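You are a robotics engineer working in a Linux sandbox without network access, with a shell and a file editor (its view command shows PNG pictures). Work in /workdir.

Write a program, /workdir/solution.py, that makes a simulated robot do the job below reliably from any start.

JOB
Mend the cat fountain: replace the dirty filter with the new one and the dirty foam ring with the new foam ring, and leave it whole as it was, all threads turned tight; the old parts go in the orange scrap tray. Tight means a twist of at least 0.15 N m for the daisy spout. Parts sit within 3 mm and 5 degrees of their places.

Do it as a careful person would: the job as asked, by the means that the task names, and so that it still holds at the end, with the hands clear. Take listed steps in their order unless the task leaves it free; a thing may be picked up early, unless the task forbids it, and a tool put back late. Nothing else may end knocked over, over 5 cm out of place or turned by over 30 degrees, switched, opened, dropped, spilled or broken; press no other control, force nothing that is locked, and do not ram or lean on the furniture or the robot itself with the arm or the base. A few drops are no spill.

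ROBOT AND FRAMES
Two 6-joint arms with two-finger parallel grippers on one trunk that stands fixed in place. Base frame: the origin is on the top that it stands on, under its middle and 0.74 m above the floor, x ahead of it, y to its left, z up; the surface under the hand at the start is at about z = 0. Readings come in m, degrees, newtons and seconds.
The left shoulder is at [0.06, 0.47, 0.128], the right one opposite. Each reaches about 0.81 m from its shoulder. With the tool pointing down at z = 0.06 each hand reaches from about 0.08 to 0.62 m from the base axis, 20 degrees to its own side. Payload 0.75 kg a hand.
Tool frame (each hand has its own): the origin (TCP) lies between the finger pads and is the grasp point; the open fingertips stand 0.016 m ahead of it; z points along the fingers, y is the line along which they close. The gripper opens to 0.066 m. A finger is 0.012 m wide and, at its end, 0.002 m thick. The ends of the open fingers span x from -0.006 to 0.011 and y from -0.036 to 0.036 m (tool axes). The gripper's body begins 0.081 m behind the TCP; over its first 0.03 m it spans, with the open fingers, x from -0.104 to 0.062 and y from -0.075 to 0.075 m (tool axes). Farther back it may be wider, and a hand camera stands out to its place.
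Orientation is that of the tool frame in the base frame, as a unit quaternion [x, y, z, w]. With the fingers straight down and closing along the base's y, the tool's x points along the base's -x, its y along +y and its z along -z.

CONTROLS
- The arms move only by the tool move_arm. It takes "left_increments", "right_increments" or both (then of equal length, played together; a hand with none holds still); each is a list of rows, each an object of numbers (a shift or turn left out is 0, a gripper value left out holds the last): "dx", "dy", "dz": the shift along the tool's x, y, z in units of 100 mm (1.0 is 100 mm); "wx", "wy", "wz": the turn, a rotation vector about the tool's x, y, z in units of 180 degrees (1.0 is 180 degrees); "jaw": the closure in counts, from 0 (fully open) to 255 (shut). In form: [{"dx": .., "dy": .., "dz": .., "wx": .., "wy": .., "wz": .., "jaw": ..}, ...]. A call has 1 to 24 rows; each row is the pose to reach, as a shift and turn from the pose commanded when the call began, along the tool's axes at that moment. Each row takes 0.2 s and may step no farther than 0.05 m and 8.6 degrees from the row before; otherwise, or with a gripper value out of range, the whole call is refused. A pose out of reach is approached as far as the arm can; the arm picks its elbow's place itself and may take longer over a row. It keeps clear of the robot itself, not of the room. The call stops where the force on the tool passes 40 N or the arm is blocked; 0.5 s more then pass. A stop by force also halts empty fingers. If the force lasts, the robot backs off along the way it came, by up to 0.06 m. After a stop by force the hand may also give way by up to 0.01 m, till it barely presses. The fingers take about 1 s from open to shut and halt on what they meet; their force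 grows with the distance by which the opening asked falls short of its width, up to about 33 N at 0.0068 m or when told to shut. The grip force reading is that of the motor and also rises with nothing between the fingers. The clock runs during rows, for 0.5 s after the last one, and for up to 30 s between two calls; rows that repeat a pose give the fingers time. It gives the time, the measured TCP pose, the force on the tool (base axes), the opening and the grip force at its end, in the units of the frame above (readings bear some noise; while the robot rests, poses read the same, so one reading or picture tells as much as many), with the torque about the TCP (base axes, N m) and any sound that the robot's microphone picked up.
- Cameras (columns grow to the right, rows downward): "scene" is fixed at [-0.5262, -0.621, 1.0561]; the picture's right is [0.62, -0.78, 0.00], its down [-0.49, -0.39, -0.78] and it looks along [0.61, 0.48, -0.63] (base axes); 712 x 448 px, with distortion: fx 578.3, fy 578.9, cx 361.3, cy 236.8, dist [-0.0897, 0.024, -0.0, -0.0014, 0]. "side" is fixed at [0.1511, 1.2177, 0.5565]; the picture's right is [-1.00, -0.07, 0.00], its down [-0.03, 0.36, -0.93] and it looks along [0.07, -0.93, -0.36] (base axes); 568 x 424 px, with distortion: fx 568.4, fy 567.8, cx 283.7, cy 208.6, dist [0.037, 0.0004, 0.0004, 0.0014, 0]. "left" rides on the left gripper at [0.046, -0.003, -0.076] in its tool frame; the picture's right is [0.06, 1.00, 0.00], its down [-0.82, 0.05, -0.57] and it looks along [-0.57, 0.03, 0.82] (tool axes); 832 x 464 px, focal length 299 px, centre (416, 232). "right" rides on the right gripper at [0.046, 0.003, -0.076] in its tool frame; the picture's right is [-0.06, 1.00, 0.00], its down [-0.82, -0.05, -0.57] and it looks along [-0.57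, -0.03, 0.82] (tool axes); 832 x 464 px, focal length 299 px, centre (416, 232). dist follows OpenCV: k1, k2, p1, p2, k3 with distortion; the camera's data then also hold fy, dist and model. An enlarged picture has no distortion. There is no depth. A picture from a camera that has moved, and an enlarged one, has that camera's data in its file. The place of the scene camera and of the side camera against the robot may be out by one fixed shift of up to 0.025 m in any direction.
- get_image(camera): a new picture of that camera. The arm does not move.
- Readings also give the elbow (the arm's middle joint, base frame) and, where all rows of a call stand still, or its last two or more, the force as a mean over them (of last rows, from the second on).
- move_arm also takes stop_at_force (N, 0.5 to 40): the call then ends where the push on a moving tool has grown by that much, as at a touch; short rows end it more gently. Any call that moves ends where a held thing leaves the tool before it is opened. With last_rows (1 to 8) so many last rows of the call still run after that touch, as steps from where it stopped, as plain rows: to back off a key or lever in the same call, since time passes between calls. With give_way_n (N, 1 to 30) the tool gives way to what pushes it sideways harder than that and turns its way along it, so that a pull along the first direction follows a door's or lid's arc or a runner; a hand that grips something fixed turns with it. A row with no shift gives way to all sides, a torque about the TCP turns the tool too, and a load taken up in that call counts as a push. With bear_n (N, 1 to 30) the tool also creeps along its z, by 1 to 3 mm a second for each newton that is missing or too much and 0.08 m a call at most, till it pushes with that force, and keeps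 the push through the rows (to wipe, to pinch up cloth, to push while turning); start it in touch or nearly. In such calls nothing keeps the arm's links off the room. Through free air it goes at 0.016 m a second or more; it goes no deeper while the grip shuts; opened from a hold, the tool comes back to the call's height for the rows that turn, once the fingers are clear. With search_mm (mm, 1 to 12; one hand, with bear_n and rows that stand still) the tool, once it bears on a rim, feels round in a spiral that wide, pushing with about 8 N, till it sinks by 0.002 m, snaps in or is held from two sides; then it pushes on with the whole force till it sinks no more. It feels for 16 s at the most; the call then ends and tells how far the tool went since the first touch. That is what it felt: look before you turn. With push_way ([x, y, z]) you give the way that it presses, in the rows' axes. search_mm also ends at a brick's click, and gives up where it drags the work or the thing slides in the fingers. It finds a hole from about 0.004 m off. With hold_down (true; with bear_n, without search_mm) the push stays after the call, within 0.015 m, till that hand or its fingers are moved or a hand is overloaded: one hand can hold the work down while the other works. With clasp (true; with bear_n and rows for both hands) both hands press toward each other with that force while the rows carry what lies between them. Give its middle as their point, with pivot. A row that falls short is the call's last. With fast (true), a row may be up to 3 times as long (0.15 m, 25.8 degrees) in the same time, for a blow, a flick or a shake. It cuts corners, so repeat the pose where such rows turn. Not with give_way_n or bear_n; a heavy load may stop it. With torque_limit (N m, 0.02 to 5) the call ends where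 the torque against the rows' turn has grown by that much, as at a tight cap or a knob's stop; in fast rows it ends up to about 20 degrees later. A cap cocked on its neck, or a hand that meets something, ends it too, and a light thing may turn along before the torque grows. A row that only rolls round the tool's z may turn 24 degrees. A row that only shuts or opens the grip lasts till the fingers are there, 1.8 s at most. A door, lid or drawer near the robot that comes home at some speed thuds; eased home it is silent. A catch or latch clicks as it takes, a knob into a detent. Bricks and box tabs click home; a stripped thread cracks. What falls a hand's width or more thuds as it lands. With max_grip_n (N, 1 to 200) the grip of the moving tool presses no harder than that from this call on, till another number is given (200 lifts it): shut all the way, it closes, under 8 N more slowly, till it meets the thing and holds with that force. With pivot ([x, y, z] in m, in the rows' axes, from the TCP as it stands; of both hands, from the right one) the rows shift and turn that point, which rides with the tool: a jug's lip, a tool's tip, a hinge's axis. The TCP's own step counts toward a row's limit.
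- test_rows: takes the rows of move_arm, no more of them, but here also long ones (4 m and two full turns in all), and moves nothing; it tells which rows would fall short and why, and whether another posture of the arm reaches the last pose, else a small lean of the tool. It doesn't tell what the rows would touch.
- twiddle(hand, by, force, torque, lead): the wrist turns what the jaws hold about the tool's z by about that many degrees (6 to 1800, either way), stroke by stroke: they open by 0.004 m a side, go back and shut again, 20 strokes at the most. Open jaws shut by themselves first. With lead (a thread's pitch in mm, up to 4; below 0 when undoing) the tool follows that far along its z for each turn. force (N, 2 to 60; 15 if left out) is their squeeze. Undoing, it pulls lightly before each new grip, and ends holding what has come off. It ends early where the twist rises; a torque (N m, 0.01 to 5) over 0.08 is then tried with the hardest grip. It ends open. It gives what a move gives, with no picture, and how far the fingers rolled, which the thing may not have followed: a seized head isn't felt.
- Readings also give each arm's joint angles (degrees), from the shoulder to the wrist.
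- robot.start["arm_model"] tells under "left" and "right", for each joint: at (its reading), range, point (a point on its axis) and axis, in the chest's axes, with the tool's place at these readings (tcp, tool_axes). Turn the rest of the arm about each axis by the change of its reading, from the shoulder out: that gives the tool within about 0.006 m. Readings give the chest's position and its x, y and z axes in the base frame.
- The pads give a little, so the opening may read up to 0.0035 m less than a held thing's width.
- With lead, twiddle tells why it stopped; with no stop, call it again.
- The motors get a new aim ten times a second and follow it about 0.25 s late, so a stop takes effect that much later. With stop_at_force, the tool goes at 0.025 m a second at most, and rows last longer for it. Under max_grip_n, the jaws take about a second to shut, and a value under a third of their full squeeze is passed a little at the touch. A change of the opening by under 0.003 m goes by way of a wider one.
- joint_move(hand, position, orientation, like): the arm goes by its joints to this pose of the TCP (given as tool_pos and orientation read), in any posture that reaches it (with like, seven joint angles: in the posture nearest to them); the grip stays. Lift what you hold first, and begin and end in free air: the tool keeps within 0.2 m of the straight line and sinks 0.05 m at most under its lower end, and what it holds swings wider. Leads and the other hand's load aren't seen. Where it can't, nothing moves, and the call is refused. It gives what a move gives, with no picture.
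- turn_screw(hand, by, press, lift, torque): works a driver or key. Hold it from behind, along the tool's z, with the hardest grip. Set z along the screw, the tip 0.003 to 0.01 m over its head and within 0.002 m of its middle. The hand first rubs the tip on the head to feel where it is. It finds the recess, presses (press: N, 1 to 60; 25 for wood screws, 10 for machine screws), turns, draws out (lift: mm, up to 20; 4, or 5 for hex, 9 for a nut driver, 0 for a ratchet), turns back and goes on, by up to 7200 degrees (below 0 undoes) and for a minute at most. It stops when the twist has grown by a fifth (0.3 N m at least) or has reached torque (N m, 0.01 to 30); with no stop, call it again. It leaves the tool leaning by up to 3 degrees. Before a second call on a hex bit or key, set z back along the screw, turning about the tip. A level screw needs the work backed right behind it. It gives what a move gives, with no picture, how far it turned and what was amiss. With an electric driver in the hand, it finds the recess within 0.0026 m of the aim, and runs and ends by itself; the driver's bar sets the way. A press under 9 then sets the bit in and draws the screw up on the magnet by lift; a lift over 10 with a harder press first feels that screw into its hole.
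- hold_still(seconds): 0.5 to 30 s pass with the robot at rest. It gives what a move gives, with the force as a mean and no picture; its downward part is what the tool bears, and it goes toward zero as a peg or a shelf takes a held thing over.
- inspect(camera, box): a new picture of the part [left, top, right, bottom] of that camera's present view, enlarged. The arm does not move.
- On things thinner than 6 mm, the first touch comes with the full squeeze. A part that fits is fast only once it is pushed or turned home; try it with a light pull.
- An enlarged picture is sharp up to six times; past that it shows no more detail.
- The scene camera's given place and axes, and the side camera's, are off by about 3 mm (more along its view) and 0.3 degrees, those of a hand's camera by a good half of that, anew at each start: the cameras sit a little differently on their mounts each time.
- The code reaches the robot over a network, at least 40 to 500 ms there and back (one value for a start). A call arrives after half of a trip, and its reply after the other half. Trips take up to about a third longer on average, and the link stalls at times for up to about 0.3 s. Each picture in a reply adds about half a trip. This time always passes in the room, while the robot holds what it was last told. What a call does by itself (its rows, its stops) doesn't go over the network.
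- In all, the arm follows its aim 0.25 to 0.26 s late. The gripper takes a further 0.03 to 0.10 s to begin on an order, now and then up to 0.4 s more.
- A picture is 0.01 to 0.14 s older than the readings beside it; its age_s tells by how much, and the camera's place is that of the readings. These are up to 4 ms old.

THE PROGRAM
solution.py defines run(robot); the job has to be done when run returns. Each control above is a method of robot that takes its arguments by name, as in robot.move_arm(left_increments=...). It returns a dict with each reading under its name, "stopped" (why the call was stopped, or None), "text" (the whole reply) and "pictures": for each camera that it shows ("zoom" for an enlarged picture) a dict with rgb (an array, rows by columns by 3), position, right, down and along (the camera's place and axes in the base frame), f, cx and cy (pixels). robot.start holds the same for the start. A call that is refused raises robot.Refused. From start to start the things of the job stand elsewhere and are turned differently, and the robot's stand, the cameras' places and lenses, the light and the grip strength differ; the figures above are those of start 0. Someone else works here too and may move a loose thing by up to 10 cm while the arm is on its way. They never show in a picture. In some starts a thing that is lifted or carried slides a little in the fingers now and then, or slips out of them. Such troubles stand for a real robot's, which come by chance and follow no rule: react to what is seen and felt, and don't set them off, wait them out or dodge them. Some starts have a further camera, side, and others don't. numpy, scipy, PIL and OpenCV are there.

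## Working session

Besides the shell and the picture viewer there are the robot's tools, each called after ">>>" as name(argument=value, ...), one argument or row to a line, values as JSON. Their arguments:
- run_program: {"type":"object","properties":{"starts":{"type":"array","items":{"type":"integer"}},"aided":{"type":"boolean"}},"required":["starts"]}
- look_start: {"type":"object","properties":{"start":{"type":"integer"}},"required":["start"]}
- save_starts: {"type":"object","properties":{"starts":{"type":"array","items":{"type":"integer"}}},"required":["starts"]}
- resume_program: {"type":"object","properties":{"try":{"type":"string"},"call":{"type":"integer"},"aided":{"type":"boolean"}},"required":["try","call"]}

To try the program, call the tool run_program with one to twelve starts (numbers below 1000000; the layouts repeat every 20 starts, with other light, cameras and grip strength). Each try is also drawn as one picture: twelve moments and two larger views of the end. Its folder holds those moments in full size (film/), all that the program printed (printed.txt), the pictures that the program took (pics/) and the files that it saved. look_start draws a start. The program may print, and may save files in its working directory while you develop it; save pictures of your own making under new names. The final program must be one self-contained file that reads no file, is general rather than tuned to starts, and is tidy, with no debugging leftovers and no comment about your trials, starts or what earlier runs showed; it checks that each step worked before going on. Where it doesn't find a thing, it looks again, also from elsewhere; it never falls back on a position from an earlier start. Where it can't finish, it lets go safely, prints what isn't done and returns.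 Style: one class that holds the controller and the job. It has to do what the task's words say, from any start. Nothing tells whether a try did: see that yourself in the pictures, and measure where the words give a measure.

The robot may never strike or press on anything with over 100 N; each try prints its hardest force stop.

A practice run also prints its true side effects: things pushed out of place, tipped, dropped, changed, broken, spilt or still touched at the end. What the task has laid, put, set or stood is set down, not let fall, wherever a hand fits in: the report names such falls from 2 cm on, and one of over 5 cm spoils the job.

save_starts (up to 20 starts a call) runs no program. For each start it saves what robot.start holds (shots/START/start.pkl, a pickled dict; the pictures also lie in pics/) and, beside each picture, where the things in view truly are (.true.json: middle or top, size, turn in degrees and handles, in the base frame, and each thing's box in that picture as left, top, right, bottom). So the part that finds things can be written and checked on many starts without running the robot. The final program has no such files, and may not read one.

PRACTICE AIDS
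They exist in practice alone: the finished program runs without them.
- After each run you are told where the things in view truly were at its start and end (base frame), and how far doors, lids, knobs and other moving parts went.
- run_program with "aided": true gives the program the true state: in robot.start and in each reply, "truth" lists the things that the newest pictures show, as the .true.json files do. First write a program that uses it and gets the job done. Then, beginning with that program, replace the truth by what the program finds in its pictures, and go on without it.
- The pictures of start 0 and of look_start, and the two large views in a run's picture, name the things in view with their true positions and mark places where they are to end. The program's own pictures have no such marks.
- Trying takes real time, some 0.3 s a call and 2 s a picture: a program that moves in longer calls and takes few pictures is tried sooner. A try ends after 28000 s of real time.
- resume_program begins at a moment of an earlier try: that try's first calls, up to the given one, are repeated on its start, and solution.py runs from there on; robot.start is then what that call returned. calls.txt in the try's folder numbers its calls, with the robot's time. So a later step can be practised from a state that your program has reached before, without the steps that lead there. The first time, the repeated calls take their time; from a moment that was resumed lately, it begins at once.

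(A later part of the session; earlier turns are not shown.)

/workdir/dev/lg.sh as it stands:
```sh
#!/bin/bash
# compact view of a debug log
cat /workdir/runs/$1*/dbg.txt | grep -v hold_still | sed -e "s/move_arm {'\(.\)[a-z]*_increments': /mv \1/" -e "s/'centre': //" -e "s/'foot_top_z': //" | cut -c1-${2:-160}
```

View /workdir/runs/021_start3/film.png

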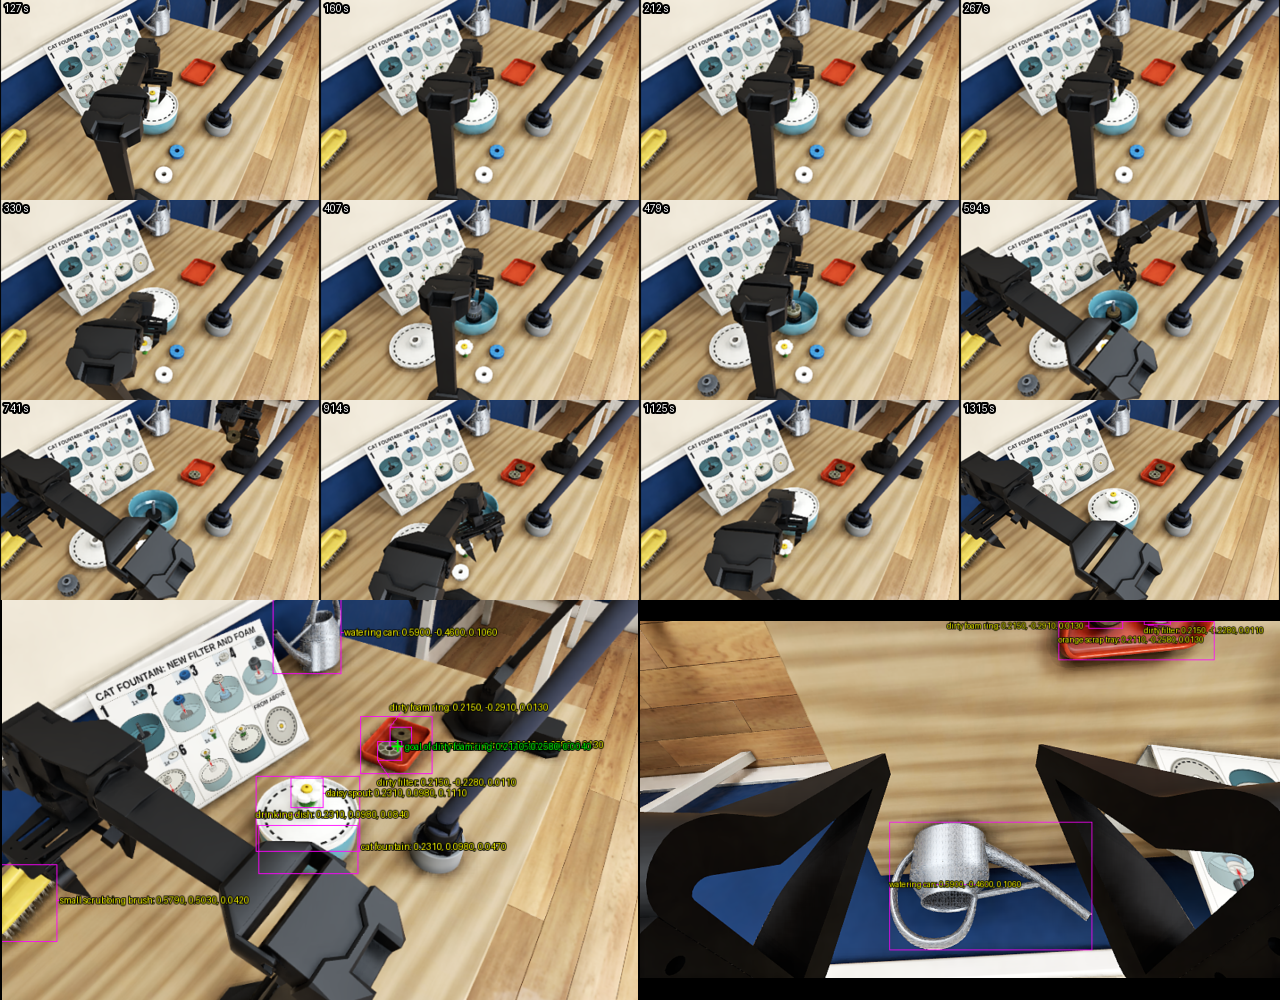

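```bash
cd /workdir/dev; ./lg.sh 021_start3 150 | sed -n '1,22p' | grep -v '^#.*mv'; ./lg.sh 021_start3 150 | grep -B12 'LOWER 10.5'; ./lg.sh 021_start3 175 | awk '/> screw/{f=1} f' | head -75
```

```text
@ STEP 4 find the new parts #298 t=475 cpu=1
> search new filter t=475
#301 look left
  fit new filter 1 0 None
#304 look left
  fit new filter 1 2 None
  fit new filter 1 3 None
#307 look left
  fit new filter 1 2 ('sup 0.51 n 30 like 0.95', [157.9, 248.7, 4.0], '0.0')
  fit new filter 1 3 ('sup 0.57 n 96 like 0.84', [218.3, 120.0, 64.9], '19.3')
  ~ see True new filter [157.9 248.7   4. ] lean 0.0 err [ 89.9 -40.3   4. ] true tilt 0 yaw -86.0
CHECKPOINT 307 find the new parts
@ STEP 5 scrap the dirty filter #307 t=491 cpu=3
> pick right dirty filter t=491
> approach right dirty filter t=491
  easiest right dirty filter [230.  98.  68.] yaw 73 z [ 0.05  0.17 -0.98] crowd 0.00
#337 look right
  fit dirty filter 1 4 ('sup 0.88 n 77 like 0.79', [206.9, -226.5, 117.0], '0.8')
  ~ held dirty filter [ 206.9 -226.5  117. ] lean 0.8 err [-3.1  1.5  1. ] true tilt 0 yaw 83.0
  in_hand [ 3.5  0.4 21.8] [-9.7  1. ]
#338 t=543 mv r6} p [ 207.2 -225.6   64.6] tilt [-1.5 10.6] yaw -267 F [-0.5, 0.0, 5.9] Mz 0.14 gap 54.4 16.3 
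#339 t=545 mv r9} p [ 207.3 -225.7   47.6] tilt [-1.3 10.6] yaw -267 F [0.8, -0.2, -2.2] Mz 0.08 gap 54.4 16.0 
#340 t=548 mv r8} p [ 206.9 -225.9   44.6] tilt [-1.6  9.7] yaw -267 F [-0.3, -0.4, -6.2] Mz -0.03 gap 54.4 15.3 
#341 t=548 mv r1} p [ 206.9 -225.7   42.9] tilt [-1.5 10.3] yaw -267 F [0.8, -0.1, 6.4] Mz 0.03 gap 54.4 16.0 
#342 t=549 mv r1} p [ 206.5 -225.7   39.3] tilt [-1.7  9.7] yaw -267 F [-4.4, -8.6, 2.8] Mz -0.03 gap 54.4 16.0 
#343 t=550 mv r1} p [ 206.7 -226.1   36.7] tilt [-1.8  9.7] yaw -267 F [0.5, 0.9, 6.5] Mz 0.09 gap 54.4 16.2 
#344 t=551 mv r1} p [ 206.5 -226.3   36.6] tilt [-1.7  9.7] yaw -267 F [4.1, 3.7, -5.3] Mz -0.01 gap 54.4 16.6 
  glide False [-0.8  0.1 16.5]
  LOWER 10.5
> screw left t=1162
#794 t=1163 mv l1} p [228.5  97.9 142.3] tilt [-0.2 -0.2] yaw -264 F [0.2, -2.9, 10.1] Mz -0.01 gap 51.5 19.1 
#795 t=1170 mv l23, 'torque_limit': 0.12} p [228.7  96.9 140.6] tilt [ 0.1 -0.7] yaw -64 F [0.7, -1.9, 6.1] Mz 0.03 gap 51.4 18.9 
#796 t=1171 mv l1} p [228.8  96.8 140.5] tilt [ 0.1 -0.7] yaw -64 F [1.7, -2.5, 12.7] Mz 0.02 gap 51.4 18.4 
#797 t=1176 mv l23, 'torque_limit': 0.12} p [228.   97.5 138.8] tilt [-0.1 -0.6] yaw -225 F [1.1, -3.5, 12.1] Mz 0.04 gap 51.4 18.1 
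#798 t=1177 mv l1} p [228.   97.4 138.9] tilt [-0.1 -0.6] yaw -225 F [-1.2, 2.6, -5.0] Mz 0.07 gap 51.3 18.3 
#799 t=1178 mv l2, 'max_grip_n': 200} p [228.3  97.5 139.1] tilt [ 0.  -0.5] yaw -225 F [-1.2, 2.4, -3.3] Mz 0.05 gap 66.1 0.1 
#800 t=1179 mv l1} p [228.3  97.4 139.3] tilt [ 0.  -0.5] yaw -225 F [-0.6, 1.4, -3.4] Mz 0.05 gap 66.1 0.1 
#801 t=1184 mv l24} p [228.9  97.6 139.8] tilt [ 0.2 -0.6] yaw -74 F [-1.5, 2.8, -3.9] Mz -0.04 gap 66.1 0.2 
#802 t=1190 mv l24} p [228.9  97.8 140.3] tilt [ 0.3 -0.5] yaw 77 F [-1.3, 4.3, -4.1] Mz 0.0 gap 66.1 0.1 
#803 t=1191 mv l3} p [229.   97.8 140.4] tilt [ 0.2 -0.5] yaw -264 F [0.8, 3.1, -2.2] Mz -0.03 gap 66.1 0.2 
#805 look left
  dashes (7, [228.6, 98.2, 64.0], '0.5')
#806 t=1195 mv l8} p [228.7  98.7 139.7] tilt [-0.1  0.3] yaw -264 F [2.4, -2.6, -3.3] Mz -0.03 gap 66.1 0.0 
#807 t=1197 mv l8} p [229.   98.2 143.4] tilt [-0.   0.3] yaw -263 F [-2.1, 4.2, -5.5] Mz 0.02 gap 66.1 0.1 
#808 t=1199 mv l2, 'max_grip_n': 20} p [228.4  97.7 143.6] tilt [-0.1  0.2] yaw -263 F [-0.5, -0.9, 0.4] Mz 0.03 gap 54.5 19.0 
#809 t=1200 mv l1} p [228.5  97.7 143.5] tilt [-0.1  0.2] yaw -263 F [2.8, -4.7, 9.9] Mz 0.0 gap 54.5 19.9 
#810 t=1205 mv l23, 'torque_limit': 0.12} p [228.6  97.1 141.8] tilt [ 0.1 -0.3] yaw -64 F [2.0, -3.7, 4.7] Mz 0.0 gap 54.3 18.5 
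#811 t=1206 mv l1} p [228.6  97.  141.9] tilt [ 0.  -0.3] yaw -64 F [5.7, -10.0, 1.9] Mz 0.01 gap 54.3 18.4 
#812 t=1214 mv l23, 'torque_limit': 0.12} p [228.   97.6 141.1] tilt [-0.  -0.1] yaw -225 F [3.0, -6.9, -0.2] Mz 0.03 gap 54.1 18.3 
#813 t=1215 mv l1} p [228.   97.7 141.1] tilt [-0.  -0.1] yaw -225 F [2.4, -5.3, 0.7] Mz 0.04 gap 54.1 18.9 
#814 t=1216 mv l2, 'max_grip_n': 200} p [227.7  97.5 141.2] tilt [-0.1 -0.2] yaw -225 F [1.4, -2.4, -3.3] Mz 0.0 gap 65.9 0.2 
#815 t=1217 mv l1} p [227.7  97.5 141.3] tilt [-0.1 -0.3] yaw -225 F [0.9, -2.3, -2.5] Mz 0.01 gap 65.9 0.1 
#816 t=1222 mv l24} p [227.7  97.3 141.8] tilt [-0.1 -0.4] yaw -74 F [-0.2, -0.9, -3.4] Mz -0.01 gap 65.9 0.0 
#817 t=1228 mv l24} p [227.8  97.2 142.7] tilt [-0.  -0.5] yaw 77 F [4.4, -8.8, 0.6] Mz -0.05 gap 65.9 0.0 
#818 t=1229 mv l3} p [227.7  97.7 142.8] tilt [ 0.  -0.4] yaw -264 F [2.5, -3.1, -0.9] Mz -0.03 gap 65.9 0.0 
#820 look left
  dashes (7, [228.3, 98.3, 63.6], '0.4')
#821 t=1233 mv l8} p [229.1  98.6 140.9] tilt [ 0.1 -0.1] yaw -264 F [2.0, -1.8, -4.6] Mz -0.03 gap 65.9 0.0 
#822 t=1235 mv l8} p [227.7  98.2 141. ] tilt [-0.2  0.1] yaw -264 F [2.3, -5.4, -0.1] Mz -0.03 gap 65.9 0.2 
#823 t=1237 mv l2, 'max_grip_n': 20} p [228.1  98.3 141.1] tilt [-0.   0.1] yaw -263 F [3.6, -4.8, 0.4] Mz 0.04 gap 54.7 19.5 
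#824 t=1238 mv l1} p [228.2  98.3 141.1] tilt [-0.   0.1] yaw -263 F [2.6, -6.0, 0.0] Mz -0.01 gap 54.7 19.0 
#825 t=1246 mv l23, 'torque_limit': 0.12} p [226.9  97.5 140.2] tilt [-0.1 -0.1] yaw -65 F [-1.7, -1.3, 0.0] Mz 0.09 gap 54.7 19.3 
#826 t=1247 mv l1} p [226.7  97.5 140.2] tilt [-0.  0.] yaw -65 F [-0.1, 0.7, -1.1] Mz 0.05 gap 54.7 19.2 
#827 t=1252 mv l23, 'torque_limit': 0.12} p [225.8  97.9 139.4] tilt [-0.2 -0.1] yaw -145 F [1.2, -0.2, -0.8] Mz 0.02 gap 54.7 18.9 
#828 t=1253 mv l1} p [225.8  97.8 139.4] tilt [-0.2 -0.1] yaw -145 F [0.8, -2.7, -0.7] Mz 0.01 gap 54.7 19.5 
#829 t=1261 mv l23, 'torque_limit': 0.12} p [225.8  98.6 138.6] tilt [-0.1  0.1] yaw -226 F [0.6, -5.0, 0.1] Mz 0.05 gap 54.7 19.2 
#830 t=1262 mv l1} p [225.7  98.7 138.6] tilt [-0.1  0.3] yaw -226 F [2.5, -4.7, 1.1] Mz 0.02 gap 54.7 18.7 
#831 t=1263 mv l2, 'max_grip_n': 200} p [225.5  98.6 138.7] tilt [-0.2  0.2] yaw -226 F [1.7, -5.3, -1.2] Mz -0.03 gap 66.1 0.1 
#832 t=1264 mv l1} p [225.5  98.4 138.8] tilt [-0.1  0. ] yaw -226 F [1.6, -4.3, -0.9] Mz -0.04 gap 66.1 0.1 
#833 t=1270 mv l24} p [225.5  98.6 139.7] tilt [-0.1  0. ] yaw -75 F [-2.3, 4.6, -5.5] Mz -0.02 gap 66.1 0.1 
#834 t=1275 mv l24} p [225.1  98.4 140.2] tilt [-0.1 -0.1] yaw 77 F [1.7, -3.1, -0.8] Mz -0.02 gap 66.1 0.0 
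#835 t=1276 mv l3} p [225.3  98.1 140.4] tilt [ 0.1 -0.1] yaw -264 F [1.6, -5.4, 0.7] Mz -0.01 gap 66.1 0.1 
#837 look left
  dashes (7, [226.6, 99.1, 63.5], '0.4')
#838 t=1280 mv l8} p [226.3  98.5 138. ] tilt [-0.  -0.2] yaw -265 F [1.4, -5.0, -1.9] Mz 0.02 gap 66.1 0.1 
#839 t=1282 mv l2, 'max_grip_n': 20} p [226.3  99.2 138. ] tilt [0. 0.] yaw -264 F [1.5, -5.7, -0.3] Mz 0.06 gap 54.0 18.9 
#840 t=1282 mv l1} p [226.3  99.2 138. ] tilt [0. 0.] yaw -264 F [2.2, -3.8, -0.1] Mz 0.01 gap 54.0 18.8 
#841 t=1289 mv l23, 'torque_limit': 0.12} p [226.3  99.2 137.6] tilt [-0. -0.] yaw 15 F [-0.5, -1.7, -0.3] Mz 0.04 gap 54.0 18.6 
#842 t=1290 mv l1} p [226.2  99.2 137.6] tilt [-0. -0.] yaw 15 F [0.3, -1.4, 0.6] Mz 0.01 gap 54.0 18.9 
#843 t=1294 mv l23, 'torque_limit': 0.12} p [225.3  99.5 137.3] tilt [-0.1  0.2] yaw -48 F [-1.3, 6.8, -0.6] Mz -0.21 gap 54.0 18.7 {'stopped': 'stopped in row 19 (left hand):
> tighten left t=1294
#844 t=1295 mv l1} p [225.3  99.5 137.3] tilt [-0.1  0.2] yaw -47 F [-2.8, 5.9, 0.1] Mz 0.1 gap 54.0 19.2 
#846 t=1297 mv l1} p [225.3  99.5 137.3] tilt [-0.2  0.1] yaw -48 F [0.2, -2.7, 2.1] Mz 0.31 gap 53.9 18.5 
#848 t=1299 mv l1} p [225.4  99.4 137.3] tilt [-0.1  0.1] yaw -50 F [1.0, -1.4, 1.6] Mz 0.33 gap 53.6 17.6 
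#850 t=1301 mv l1} p [225.5  99.3 137.3] tilt [0.  0.1] yaw -51 F [-0.5, -0.8, -0.7] Mz 0.32 gap 53.6 17.7 
#852 t=1303 mv l1} p [225.4  99.2 137.3] tilt [-0.1  0. ] yaw -53 F [3.2, -6.6, 4.2] Mz 0.4 gap 53.3 17.1 
#854 t=1305 mv l1} p [225.3  99.4 137.3] tilt [-0.1  0. ] yaw -54 F [-2.3, 2.5, -0.6] Mz 0.39 gap 53.3 16.9 
#856 t=1307 mv l2, 'max_grip_n': 200} p [225.1  99.9 137.4] tilt [-0.2  0.2] yaw -56 F [-2.1, 4.9, -2.4] Mz 0.05 gap 66.1 0.1 
#857 t=1308 mv l2} p [223.5  99.7 178.9] tilt [-0.2 -0.6] yaw -55 F [0.6, -1.2, -6.1] Mz -0.02 gap 66.1 0.0 
> check_seated left daisy spout t=1308
#859 look left
  dashes (13, [223.6, 100.6, 64.1], '0.2')
  ~ see True bowl [223.6 100.6   0. ] lean 0.0 err [-7.4  2.6  0. ] true tilt 0 yaw 49.0
  fit daisy spout 1 3 ('sup 0.93 n 52 like 0.97', [224.1, 99.8, 80.3], '0.1')
CHECKPOINT 859 put on the daisy spout
#860 t=1314 mv l15} p [268.  471.2 282.5] tilt [ 0.7 -1.8] yaw 1 F [8.5, -1.0, 4.4] Mz 0.04 gap 66.1 0.1 
#861 t=1315 mv r1} p [ 281.  -475.1  278.8] tilt [0.  0.6] yaw -1 F [9.7, -1.3, 7.5] Mz 0.06 gap 64.6 0.0 
@ DONE 1314.7 53.312991724
   truth cat fountain {[0.231, 0.098, 0.047], 'size': [0.192, 0.192, 0.094], 'yaw': 49.0, 'tilt': 0, [0.0, 0.094]}
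   truth daisy spout {[0.231, 0.098, 0.111], 'size': [0.056, 0.056, 0.059], 'yaw': 79.0, 'tilt': 0, [0.082, 0.141]}
   truth drinking dish {[0.231, 0.098, 0.084], 'size': [0.193, 0.193, 0.04], 'yaw': 50.0, 'tilt': 0, [0.064, 0.104]}
   truth filter cage {[0.23, 0.098, 0.057], 'size': [0.063, 0.063, 0.044], 'yaw': 52.0, 'tilt': 0, [0.035, 0.079]}
   truth new filter {[0.23, 0.098, 0.055], 'size': [0.056, 0.056, 0.014], 'yaw': -107.0, 'tilt': 0, [0.048, 0.062]}
   truth new foam ring {[0.23, 0.099, 0.039], 'size': [0.052, 0.052, 0.018], 'yaw': -140.0, 'tilt': 0, [0.03, 0.048]}
```

```bash
cd /workdir/dev; ls -la; wc -l k_*.py; cat k_head.py; cat k_kin.py
```

```text
total 8840
drwxr-xr-x 3 agent agent    4096 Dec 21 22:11 .
drwxr-xr-x 8 agent agent    4096 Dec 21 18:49 ..
drwxr-xr-x 2 agent agent    4096 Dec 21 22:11 __pycache__
-rw-r--r-- 1 agent agent     375 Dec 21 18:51 a1.py
-rw-r--r-- 1 agent agent    2454 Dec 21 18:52 a2.py
-rw-r--r-- 1 agent agent     891 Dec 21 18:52 a3.py
-rw-r--r-- 1 agent agent     536 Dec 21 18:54 a4.py
-rw-r--r-- 1 agent agent    1474 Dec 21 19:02 a5.py
-rw-r--r-- 1 agent agent     522 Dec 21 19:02 a6.py
-rw-r--r-- 1 agent agent    2283 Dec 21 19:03 a7.py
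-rw-r--r-- 1 agent agent    1053 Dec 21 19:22 a8.py
-rw-r--r-- 1 agent agent    1687 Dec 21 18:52 an.py
-rw-r--r-- 1 agent agent     672 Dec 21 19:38 b1.py
-rw-r--r-- 1 agent agent    1001 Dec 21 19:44 b2.py
-rw-r--r-- 1 agent agent     936 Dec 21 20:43 b3.py
-rw-r--r-- 1 agent agent     923 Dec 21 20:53 c1.py
-rw-r--r-- 1 agent agent     498 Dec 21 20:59 c2.py
-rw-r--r-- 1 agent agent     376 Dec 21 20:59 c3.py
-rw-r--r-- 1 agent agent     684 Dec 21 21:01 c4.py
-rw-r--r-- 1 agent agent     806 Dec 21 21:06 c5.py
-rw-r--r-- 1 agent agent     903 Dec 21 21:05 c6.py
-rw-r--r-- 1 agent agent    1688 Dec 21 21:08 c7.py
-rw-r--r-- 1 agent agent    1227 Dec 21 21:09 c8.py
-rw-r--r-- 1 agent agent     897 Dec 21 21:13 c9.py
-rw-r--r-- 1 agent agent  224486 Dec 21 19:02 cal.pkl
-rw-r--r-- 1 agent agent 8383928 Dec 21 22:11 ck.pkl
-rw-r--r-- 1 agent agent   82919 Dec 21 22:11 core.py
-rw-r--r-- 1 agent agent    6073 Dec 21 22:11 dbg.py
-rw-r--r-- 1 agent agent     832 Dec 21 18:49 e1.py
-rw-r--r-- 1 agent agent    1144 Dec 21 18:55 e2.py
-rw-r--r-- 1 agent agent   11989 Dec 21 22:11 k_cal.py
-rw-r--r-- 1 agent agent    9838 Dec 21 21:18 k_cal_v1.py
-rw-r--r-- 1 agent agent    4833 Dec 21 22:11 k_head.py
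-rw-r--r-- 1 agent agent   22232 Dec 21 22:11 k_job.py
-rw-r--r-- 1 agent agent   13500 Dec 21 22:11 k_kin.py
-rw-r--r-- 1 agent agent   10162 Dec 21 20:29 k_kin_old.py
-rw-r--r-- 1 agent agent   10386 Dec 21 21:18 k_kin_v2.py
-rw-r--r-- 1 agent agent   15936 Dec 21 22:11 k_map.py
-rw-r--r-- 1 agent agent   14429 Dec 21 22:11 k_see.py
-rwxr-xr-x 1 agent agent     214 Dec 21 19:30 lg.sh
-rw-r--r-- 1 agent agent    5134 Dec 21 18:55 lib0.py
-rw-r--r-- 1 agent agent    1180 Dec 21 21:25 m1.py
-rwxr-xr-x 1 agent agent      55 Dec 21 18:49 mk.sh
-rwxr-xr-x 1 agent agent     340 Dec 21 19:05 mkx.sh
-rw-r--r-- 1 agent agent    1006 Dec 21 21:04 off.py
-rw-r--r-- 1 agent agent    1833 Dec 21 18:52 prof.py
-rw-r--r-- 1 agent agent      20 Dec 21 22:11 resume.txt
-rw-r--r-- 1 agent agent     651 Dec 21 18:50 sheet.py
-rw-r--r-- 1 agent agent     285 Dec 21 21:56 sub.py
-rw-r--r-- 1 agent agent    1298 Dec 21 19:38 vl.py
-rw-r--r-- 1 agent agent    3328 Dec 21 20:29 x.py
-rw-r--r-- 1 agent agent     793 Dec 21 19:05 x1.py
-rw-r--r-- 1 agent agent    1683 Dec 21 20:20 x10.py
-rw-r--r-- 1 agent agent    1269 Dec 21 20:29 x11.py
-rw-r--r-- 1 agent agent    1114 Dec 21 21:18 x12.py
-rw-r--r-- 1 agent agent     888 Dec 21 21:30 x13.py
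-rw-r--r-- 1 agent agent    1286 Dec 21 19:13 x2.py
-rw-r--r-- 1 agent agent     793 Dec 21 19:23 x3.py
-rw-r--r-- 1 agent agent    1015 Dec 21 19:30 x4.py
-rw-r--r-- 1 agent agent    1162 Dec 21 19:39 x5.py
-rw-r--r-- 1 agent agent    1402 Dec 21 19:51 x6.py
-rw-r--r-- 1 agent agent     939 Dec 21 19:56 x7.py
-rw-r--r-- 1 agent agent     528 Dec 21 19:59 x8.py
-rw-r--r-- 1 agent agent    1280 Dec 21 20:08 x9.py
-rw-r--r-- 1 agent agent    2059 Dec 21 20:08 xlib.py
   210 k_cal.py
   178 k_cal_v1.py
    83 k_head.py
   428 k_job.py
   256 k_kin.py
   205 k_kin_old.py
   202 k_kin_v2.py
   276 k_map.py
   230 k_see.py
  2068 total
"""Mend the cat fountain: change its filter and foam ring and close it up again."""
from types import SimpleNamespace

import cv2
import numpy as np
from scipy.ndimage import distance_transform_edt, map_coordinates
from scipy.optimize import least_squares
from scipy.spatial.transform import Rotation

HANDS = ("left", "right")
JOINTS = [0, 1, 3, 4, 5, 6]
UP = np.array([0.0, 0.0, 1.0])
DEG = np.pi / 180

# Half the play that friction leaves in each joint, from the shoulder out.
PLAY = np.array([0.14, 0.85, 0.4, 0.13, 0.3, 0.15]) * DEG
# The fingers' widest opening, their tips' and their pads' lead on the tool's origin, and the push that tells of a touch.
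OPEN, TIP, PAD, TOUCH = 0.066, 0.016, 0.01, 5.0

# The ring of dashes on the dish, and the views of it that calibrate an arm: side, back, height, pitch, roll.
DASH_STEP, DASH_R, DASH_Z, DASH_AREA = 15 * DEG, 0.0803, 0.0098, 58e-6
CALIBRATION_VIEWS = [(0, 0.09, 0.24, 0, 0), (-35, 0.11, 0.21, -8, 8), (-70, 0.05, 0.2, 5, -8), (-20, 0.02, 0.2, 14, 0),
                     (10, 0.16, 0.19, -14, -8), (35, 0.1, 0.25, 0, 8), (70, 0.06, 0.19, 0, 8), (40, 0.02, 0.21, 14, -8),
                     (0, 0.07, 0.18, 0, 0)]

THREAD_START, THREAD_LEAD, WRIST_END, TWIST = 0.092, 0.003, 165 * DEG, 0.25
TRIES = 4
TRAY_HALF, TRAY_RIM, TRAY_FLOOR = np.array([0.085, 0.06]), 0.025, 0.004
# The map of the room round the robot: its lowest corner, its cell and its count of cells.
MAP_CORNER, MAP_CELL, MAP_SHAPE = np.array([-0.15, -0.8, 0.0]), np.array([0.01, 0.01, 0.02]), (91, 161, 17)

BOWL, DISH, CAGE, SPOUT = "bowl", "drinking dish", "cage", "daisy spout"
OLD_FILTER, OLD_FOAM, NEW_FILTER, NEW_FOAM = "dirty filter", "dirty foam ring", "new filter", "new foam ring"
RINGS = (OLD_FILTER, OLD_FOAM, NEW_FILTER, NEW_FOAM)

# The parts are round. In mm from a part's foot: its profile (radius, height; anticlockwise), the circles on it
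# that always show as edges, and the ring (inner and outer radius, height) on which its colour is read.
FILTER = dict(profile=[(8.6, 0), (26.9, 0), (28, 1.1), (28, 12.9), (26.9, 14), (8.6, 14), (7.8, 13.2), (7.8, 0.8)],
              marks=[(7.8, 13.2)], face=(11, 25, 14), entry=0.094, seat=0.048, grip=0.019, width=0.056, force=15)
FOAM = dict(profile=[(8.6, 0), (24.2, 0), (26, 1.8), (26, 16.2), (24.2, 18), (8.6, 18), (7.8, 17.2), (7.8, 0.8)],
            marks=[(7.8, 17.2)], face=(11, 22, 18), entry=0.094, seat=0.030, grip=0.021, width=0.052, force=15)
PARTS = {
    BOWL: dict(profile=[(0, 0), (85, 0), (93, 10), (95, 30), (95, 68), (94.3, 69.8), (93, 71.4), (91.3, 71.4), (90.5, 69.6),
                        (88, 16), (80, 8), (31, 8), (31, 30), (7, 30), (7, 80), (6, 80), (6, 92.7), (4.7, 94), (0, 94)],
               marks=[], face=(91.5, 93, 71.4), zone=(80, 99, 60), colour=None),
    DISH: dict(profile=[(10.5, 0), (88, 0), (96.3, 8), (96.3, 18), (92, 18), (88, 10), (19, 10), (19, 40), (10.5, 40)],
               marks=[], face=(30, 70, 10), entry=0.094, seat=0.064, grip=0.038, width=0.038, force=33, colour=(0, 0)),
    CAGE: dict(profile=[(29.5, 0), (32, 0), (32, 28), (31.2, 29.2), (14, 30), (14, 42.8), (13, 44), (8.4, 44), (7.6, 43.2),
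                        (7.6, 27.5)],
               marks=[(7.6, 43.2), (31.2, 29.2)], face=(18, 29, 29.5), entry=0.094, seat=0.035, grip=0.049, width=0.028, force=25,
               colour=(-0.05, 0.06)),
    SPOUT: dict(profile=[(6, 0), (9, 0), (9, 40), (28, 46.7), (28, 54), (11, 52), (11.2, 54), (9.7, 56.6), (3, 58.6), (3, 30), (6, 30)],
                marks=[(3, 58.6), (11, 52)], face=(4.5, 9, 57.5), zone=(0, 12, 53), entry=0.104, seat=0.082, grip=0.054, width=0.053,
                force=20, colour=(0.2, -1.3)),
    OLD_FILTER: dict(FILTER, colour=(0.0, -0.2)),
    NEW_FILTER: dict(FILTER, colour=(0, 0)),
    OLD_FOAM: dict(FOAM, colour=(0.14, -0.35)),
    NEW_FOAM: dict(FOAM, colour=(-0.8, 0.43)),
}

# A finger's sections in tool axes: z, least x, greatest x, thickness.
FINGER = np.array([(0.016, -0.004, 0.009, 0.002), (0.0, -0.009, 0.013, 0.008), (-0.025, -0.017, 0.02, 0.017),
                   (-0.05, -0.027, 0.028, 0.027), (-0.075, -0.027, 0.028, 0.04)])
# Rail, camera and bracket as boxes in tool axes.
HAND_BOXES = [((-0.025, -0.076, -0.11), (0.025, 0.076, -0.076)), ((0.02, -0.022, -0.11), (0.063, 0.022, -0.068)),
              ((-0.105, -0.04, -0.15), (-0.02, 0.04, -0.1))]


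class Trouble(Exception):
    """A step did not work."""


class FountainJob:
    def __init__(self, robot):
        self.robot = robot
        self.state = robot.start
        self.arms = {hand: self.new_arm(hand) for hand in HANDS}
        self.parts = {name: self.new_part(**facts) for name, facts in PARTS.items()}
        self.poses = {}
        self.stack = [OLD_FOAM, OLD_FILTER, CAGE, DISH, SPOUT]
        self.main = self.tray = self.room = None
        self.spots = {}

    # ---------------------------------------------------------------- kinematics

    @staticmethod
    def turn(vector):
        return cv2.Rodrigues(np.asarray(vector, float))[0]

    @staticmethod
    def turn_of(matrix):
        return Rotation.from_matrix(matrix).as_rotvec()

    @staticmethod
    def heading(angle):
        return np.array([np.cos(angle), np.sin(angle)])

    @staticmethod
    def angle_of(vector):
        return np.arctan2(vector[1], vector[0])

    @staticmethod
    def wrap(angle):
        return (angle + np.pi) % (2 * np.pi) - np.pi

    def downward(self, yaw, pitch=0.0, roll=0.0):
        """Tool axes with the fingers down and the camera facing yaw; pitch > 0 makes it look more steeply down."""
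        return self.turn(UP * yaw) @ np.diag([-1.0, 1.0, -1.0]) @ self.turn([0, pitch, 0]) @ self.turn([roll, 0, 0])

    @staticmethod
    def compose(pose, inner):
        return pose[0] + pose[1] @ inner[0], pose[1] @ inner[1]

    @staticmethod
    def inverse(pose):
        return -pose[1].T @ pose[0], pose[1].T

    def aligned(self, axes, direction):
        """These axes, leaned the shortest way so that their z points along direction."""
        hinge = np.cross(axes[:, 2], direction)
        sine = np.linalg.norm(hinge)
        return self.turn(hinge * np.arctan2(sine, axes[:, 2] @ direction) / max(sine, 1e-9)) @ axes

    @staticmethod
    def lean_of(pose):
        return np.arccos(min(1.0, abs(pose[1][2, 2])))

    def new_arm(self, hand):
        model, picture = self.state["arm_model"][hand], self.state["pictures"][hand]
        chest = np.array(self.state["chest position"])
        at, axes = np.array(model["at"])[JOINTS] * DEG, np.array(model["axis"])[JOINTS]
        tcp, points = np.array(model["tcp"]) + chest, np.array(model["point"])[JOINTS] + chest
        tool = Rotation.from_matrix(np.array(model["tool_axes"]).T).as_matrix()
        points[5], axes[5] = tcp, tool[:, 2] * np.sign(axes[5] @ tool[:, 2])
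        return SimpleNamespace(
            at=at, limits=np.array(model["range"])[JOINTS] * DEG, axes=axes / np.linalg.norm(axes, axis=1)[:, None],
            points=points, shoulder=points[1, :2], tcp=tcp, tool=tool, clockwise=np.sign(axes[5] @ tool[:, 2]),
            mount=(tool.T @ (picture["position"] - tcp), self.picture_axes(picture) @ tool),
            offsets=np.zeros(6), mount_error=np.zeros(6), balance=np.ones(3, np.float32),
            command=at, bias=np.zeros(6), play=PLAY, drags=[7.0], holds=None, in_hand=None, parked=False)

    def chain(self, hand, q):
        """Tool place and axes, and each joint's axis and a point on it, at joint angles q."""
        arm = self.arms[hand]
        rotation, shift = np.eye(3), np.zeros(3)
        axes, points = np.empty((6, 3)), np.empty((6, 3))
        for i in range(6):
            axes[i], points[i] = rotation @ arm.axes[i], rotation @ arm.points[i] + shift
            rotation = rotation @ self.turn(arm.axes[i] * (q[i] - arm.at[i]))
            shift = points[i] - rotation @ arm.points[i]
        return rotation @ arm.tcp + shift, rotation @ arm.tool, axes, points

    def solve(self, hand, place, tool, q=None):
        """Joint angles that give this tool pose, or None."""
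        arm = self.arms[hand]
        if q is None:
            q = np.array([self.angle_of(place[:2] - arm.shoulder) * arm.axes[0, 2], 0, 90 * DEG, 0, 90 * DEG, 0])
            _, have, axes, _ = self.chain(hand, q)
            q[5] = np.arctan2(np.cross(have[:, 1], tool[:, 1]) @ axes[5], have[:, 1] @ tool[:, 1])
        for _ in range(30):
            at, have, axes, points = self.chain(hand, q)
            miss = np.r_[place - at, cv2.Rodrigues(tool @ have.T)[0].ravel()]
            if np.abs(miss).max() < 2e-5:
                return q
            jacobian = np.vstack([np.cross(axes, at - points).T, axes.T])
            step = np.linalg.solve(jacobian.T @ jacobian + 1e-7 * np.eye(6), jacobian.T @ miss)
            q = q + step * min(1.0, 0.5 / np.abs(step).max())
        return None

    def joints_for(self, hand, place, tool, near=None, spare=2 * DEG):
        """Motor angles that truly put the tool there, or None where it is out of reach."""
        arm = self.arms[hand]
        q = self.solve(hand, np.asarray(place, float), tool, None if near is None else near + arm.offsets)
        if q is None:
            return None
        q = q - arm.offsets
        inside = (q > arm.limits[:, 0] + spare).all() and (q < arm.limits[:, 1] - spare).all()
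        return q if inside and q[2] > 10 * DEG + spare and abs(q[3]) < 80 * DEG else None

    def joints(self, hand):
        """Motor angles now; the pose reading gives them more finely than their own readings."""
        rough = np.array(self.state[hand + "_joint angles"])[JOINTS] * DEG
        tool = Rotation.from_quat(self.state[hand + "_orientation"]).as_matrix()
        fine = self.solve(hand, np.array(self.state[hand + "_tool_pos"]), tool, rough)
        return fine if fine is not None and np.abs(fine - rough).max() < DEG else rough

    def pose(self, hand):
        """Where the tool truly is."""
        return self.chain(hand, self.joints(hand) + self.arms[hand].offsets)[:2]

    def yaw(self, hand):
        return self.angle_of(self.pose(hand)[1][:, 1]) - np.pi / 2

    def wrist(self, hand):
        """The wrist's angle, clockwise from above; 0 is the middle of its range."""
        return self.joints(hand)[5] * self.arms[hand].clockwise

    def bearing(self, hand, place):
        return self.angle_of(np.asarray(place)[:2] - self.arms[hand].shoulder)

    def by_nearness(self, place):
        return sorted(HANDS, key=lambda hand: np.linalg.norm(place[:2] - self.arms[hand].shoulder))

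    def gap(self, hand):
        return self.state[hand + "_finger_gap"]

    # ---------------------------------------------------------------- motion

    def call(self, control, **arguments):
        try:
            reply = getattr(self.robot, control)(**arguments)
        except self.robot.Refused as refusal:
            raise Trouble(f"the robot refused a call ({refusal})") from None
        if "left_tool_pos" in reply:
            self.state = reply
        return reply

    def send(self, hand, commands, **options):
        """Play these motor commands as rows. Gives the reason for a stop, if any."""
        arm = self.arms[hand]
        steps, last = [], arm.command
        for command in commands:
            (a, a_axes), (b, b_axes) = self.chain(hand, last)[:2], self.chain(hand, command)[:2]
            turn = self.turn_of(a_axes.T @ b_axes)
            rolls_only = np.linalg.norm(b - a) < 1e-5 and np.linalg.norm(turn[:2]) < 1e-4
            count = 1 + int(max(np.linalg.norm(b - a) / 0.047, np.linalg.norm(turn) / ((23 if rolls_only else 8.2) * DEG)))
            steps += list(np.linspace(last, command, count + 1)[1:])
            last = command
        while steps:
            count = int(np.argmax(np.abs(np.array(steps[:24]) - arm.command)[:, [0, 5]].sum(1) > 170 * DEG)) or len(steps[:24])
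            place, tool = self.chain(hand, arm.command)[:2]
            rows = []
            for command in steps[:count]:
                to, axes = self.chain(hand, command)[:2]
                values = np.r_[tool.T @ (to - place) * 10, self.turn_of(tool.T @ axes) / np.pi].round(7)
                rows.append(dict(zip(("dx", "dy", "dz", "wx", "wy", "wz"), values.tolist())))
            stopped = self.call("move_arm", **{hand + "_increments": rows}, **options)["stopped"]
            if stopped:
                arm.command = self.joints(hand)
                return stopped
            arm.command, steps = steps[count - 1], steps[count:]
        return None

    def drive(self, hand, path, fade=0):
        """Drive the motors along a path, each led by its play. With fade they end in a dying sway,
        which leaves them at rest in the middle of the play."""
        arm = self.arms[hand]
        ways = np.clip(np.diff([self.joints(hand), *path], axis=0) / (0.02 * DEG), -1, 1)
        sways = np.r_[np.linspace(2.4, 0.6, fade) * (-1.0) ** np.arange(fade), 0] if fade else []
        stopped = self.send(hand, [q + arm.bias + way * arm.play for q, way in zip(path, ways)]
                            + [path[-1] + arm.bias + sway * PLAY for sway in sways])
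        if stopped:
            raise Trouble(f"the {hand} hand met something ({stopped})")

    def line(self, hand, place, tool, step, swing=False, eased=True):
        """Motor angles along a straight line to the pose, or (swing) along an arc round the shoulder."""
        arm, q = self.arms[hand], self.joints(hand)
        start, start_tool = self.pose(hand)
        sweep = self.wrap(self.bearing(hand, place) - self.bearing(hand, start)) if swing else 0.0
        centre, back = np.r_[arm.shoulder, 0], self.turn(-UP * sweep)
        end, end_tool = centre + back @ (place - centre), back @ tool
        goal = self.joints_for(hand, place, tool, spare=0)
        if goal is None:
            raise Trouble(f"a pose is out of the {hand} arm's reach")
        spin = (goal[5] - q[5]) * arm.clockwise
        rest = self.turn_of((start_tool @ self.turn(UP * spin)).T @ end_tool)
        radius = max(np.linalg.norm(p[:2] - arm.shoulder) for p in (start, place))
        length = np.hypot(np.linalg.norm(end - start), sweep * radius)
        angle = max(abs(spin + rest[2] - sweep), abs(sweep) / 2) + np.linalg.norm(rest[:2])
        count = int(np.ceil(max(length / step, angle / (6.5 * DEG), 1)))
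        pace = np.r_[0.4, np.ones(count - 1), 0.45, 0.15] if eased and count > 2 else np.ones(count)
        path = []
        for s in np.cumsum(pace) / pace.sum():
            round_z = self.turn(UP * sweep * s)
            q = self.joints_for(hand, centre + round_z @ (start + s * (end - start) - centre),
                                round_z @ start_tool @ self.turn(UP * spin * s) @ self.turn(rest * s), q, spare=-DEG)
            if q is None:
                raise Trouble(f"a path leaves the {hand} arm's reach")
            path.append(q)
        return path

    def move(self, hand, place, tool, step=0.03, swing=False):
        self.drive(hand, self.line(hand, place, tool, step, swing))

    def settle(self, hand, place, tool, within=0.0008, path=None):
        """Go to a pose in free air and trim the motors' sag until the readings agree with it."""
        arm = self.arms[hand]
        path = path or self.line(hand, place, tool, 0.02)
        for _ in range(4):
            self.drive(hand, path, fade=6)
            miss, path = path[-1] - self.joints(hand), path[-1:]
            arm.bias = arm.bias + 0.8 * miss
            if np.linalg.norm((place - self.pose(hand)[0]) * [1, 1, 0.3]) < within and np.abs(miss).max() < 0.7 * DEG:
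                break

    def glide(self, hand, place, tool, stride=0.015, pace=0.004):
        """Go straight up or down in strides, each corrected by what the last one missed.
        Gives False where the push on its way down outgrows the joints' own drag."""
        arm = self.arms[hand]
        path = self.line(hand, place, tool, min(pace, stride), eased=False)
        down, trims = place[2] < self.pose(hand)[0][2], [(arm.bias, arm.play)] * 2
        for part in np.array_split(path, int(np.ceil(len(path) * min(pace / stride, 1)))) + [path[-1:]] * 2:
            way, height = np.clip((part[-1] - self.joints(hand)) / (0.1 * DEG), -1, 1), self.pose(hand)[0][2]
            if (height - place[2]) * (1 if down else -1) < 0.0012:
                break
            self.drive(hand, part)
            miss, push = part[-1] - self.joints(hand), self.state[hand + "_ft_force"][2]
            if down and push > np.median(arm.drags[-9:]) + TOUCH and miss @ self.sinking(hand) > 0:
                arm.bias, arm.play = trims[-2]
                self.bear(hand)
                return False
            if height - self.pose(hand)[0][2] > 0.7 * stride:
                arm.drags.append(push)
            trims.append((arm.bias, arm.play))
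            arm.play = np.clip(arm.play + 0.4 * miss * way, 0.5 * PLAY, 1.6 * PLAY)
            arm.bias = arm.bias + 0.4 * miss
        return True

    def sinking(self, hand):
        """The motors' turn for each metre that the tool goes straight down."""
        place, _, axes, points = self.chain(hand, self.joints(hand) + self.arms[hand].offsets)
        return np.linalg.solve(np.vstack([np.cross(axes, place - points).T, axes.T]), np.r_[-UP, 0, 0, 0])

    def bear(self, hand, depth=0.0):
        """Let the arm rest where it is, or make it bear down as if to go this much deeper."""
        arm, sinking = self.arms[hand], self.sinking(hand)
        push = sinking * depth + arm.play * np.clip(sinking, -1, 1) * (depth > 0)
        self.send(hand, [np.r_[(self.joints(hand) + arm.bias + push)[:5], arm.command[5]]])

    def roll(self, hand, angle, lead=0.0, step=20 * DEG, **options):
        """Turn the wrist, clockwise from above, sinking by lead for each full turn. Gives the reason for a stop, if any."""
        arm = self.arms[hand]
        turn = (np.eye(6)[5] * arm.clockwise + self.sinking(hand) * lead / (2 * np.pi)) * angle
        return self.send(hand, np.linspace(arm.command, arm.command + turn, int(np.ceil(abs(angle) / step)) + 1)[1:], **options)

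    def set_fingers(self, hand, opening, force=200):
        jaw = int(round(255 * np.clip(1 - opening / OPEN, 0, 1)))
        self.call("move_arm", **{hand + "_increments": [{"jaw": jaw}] * 2}, max_grip_n=force)
```

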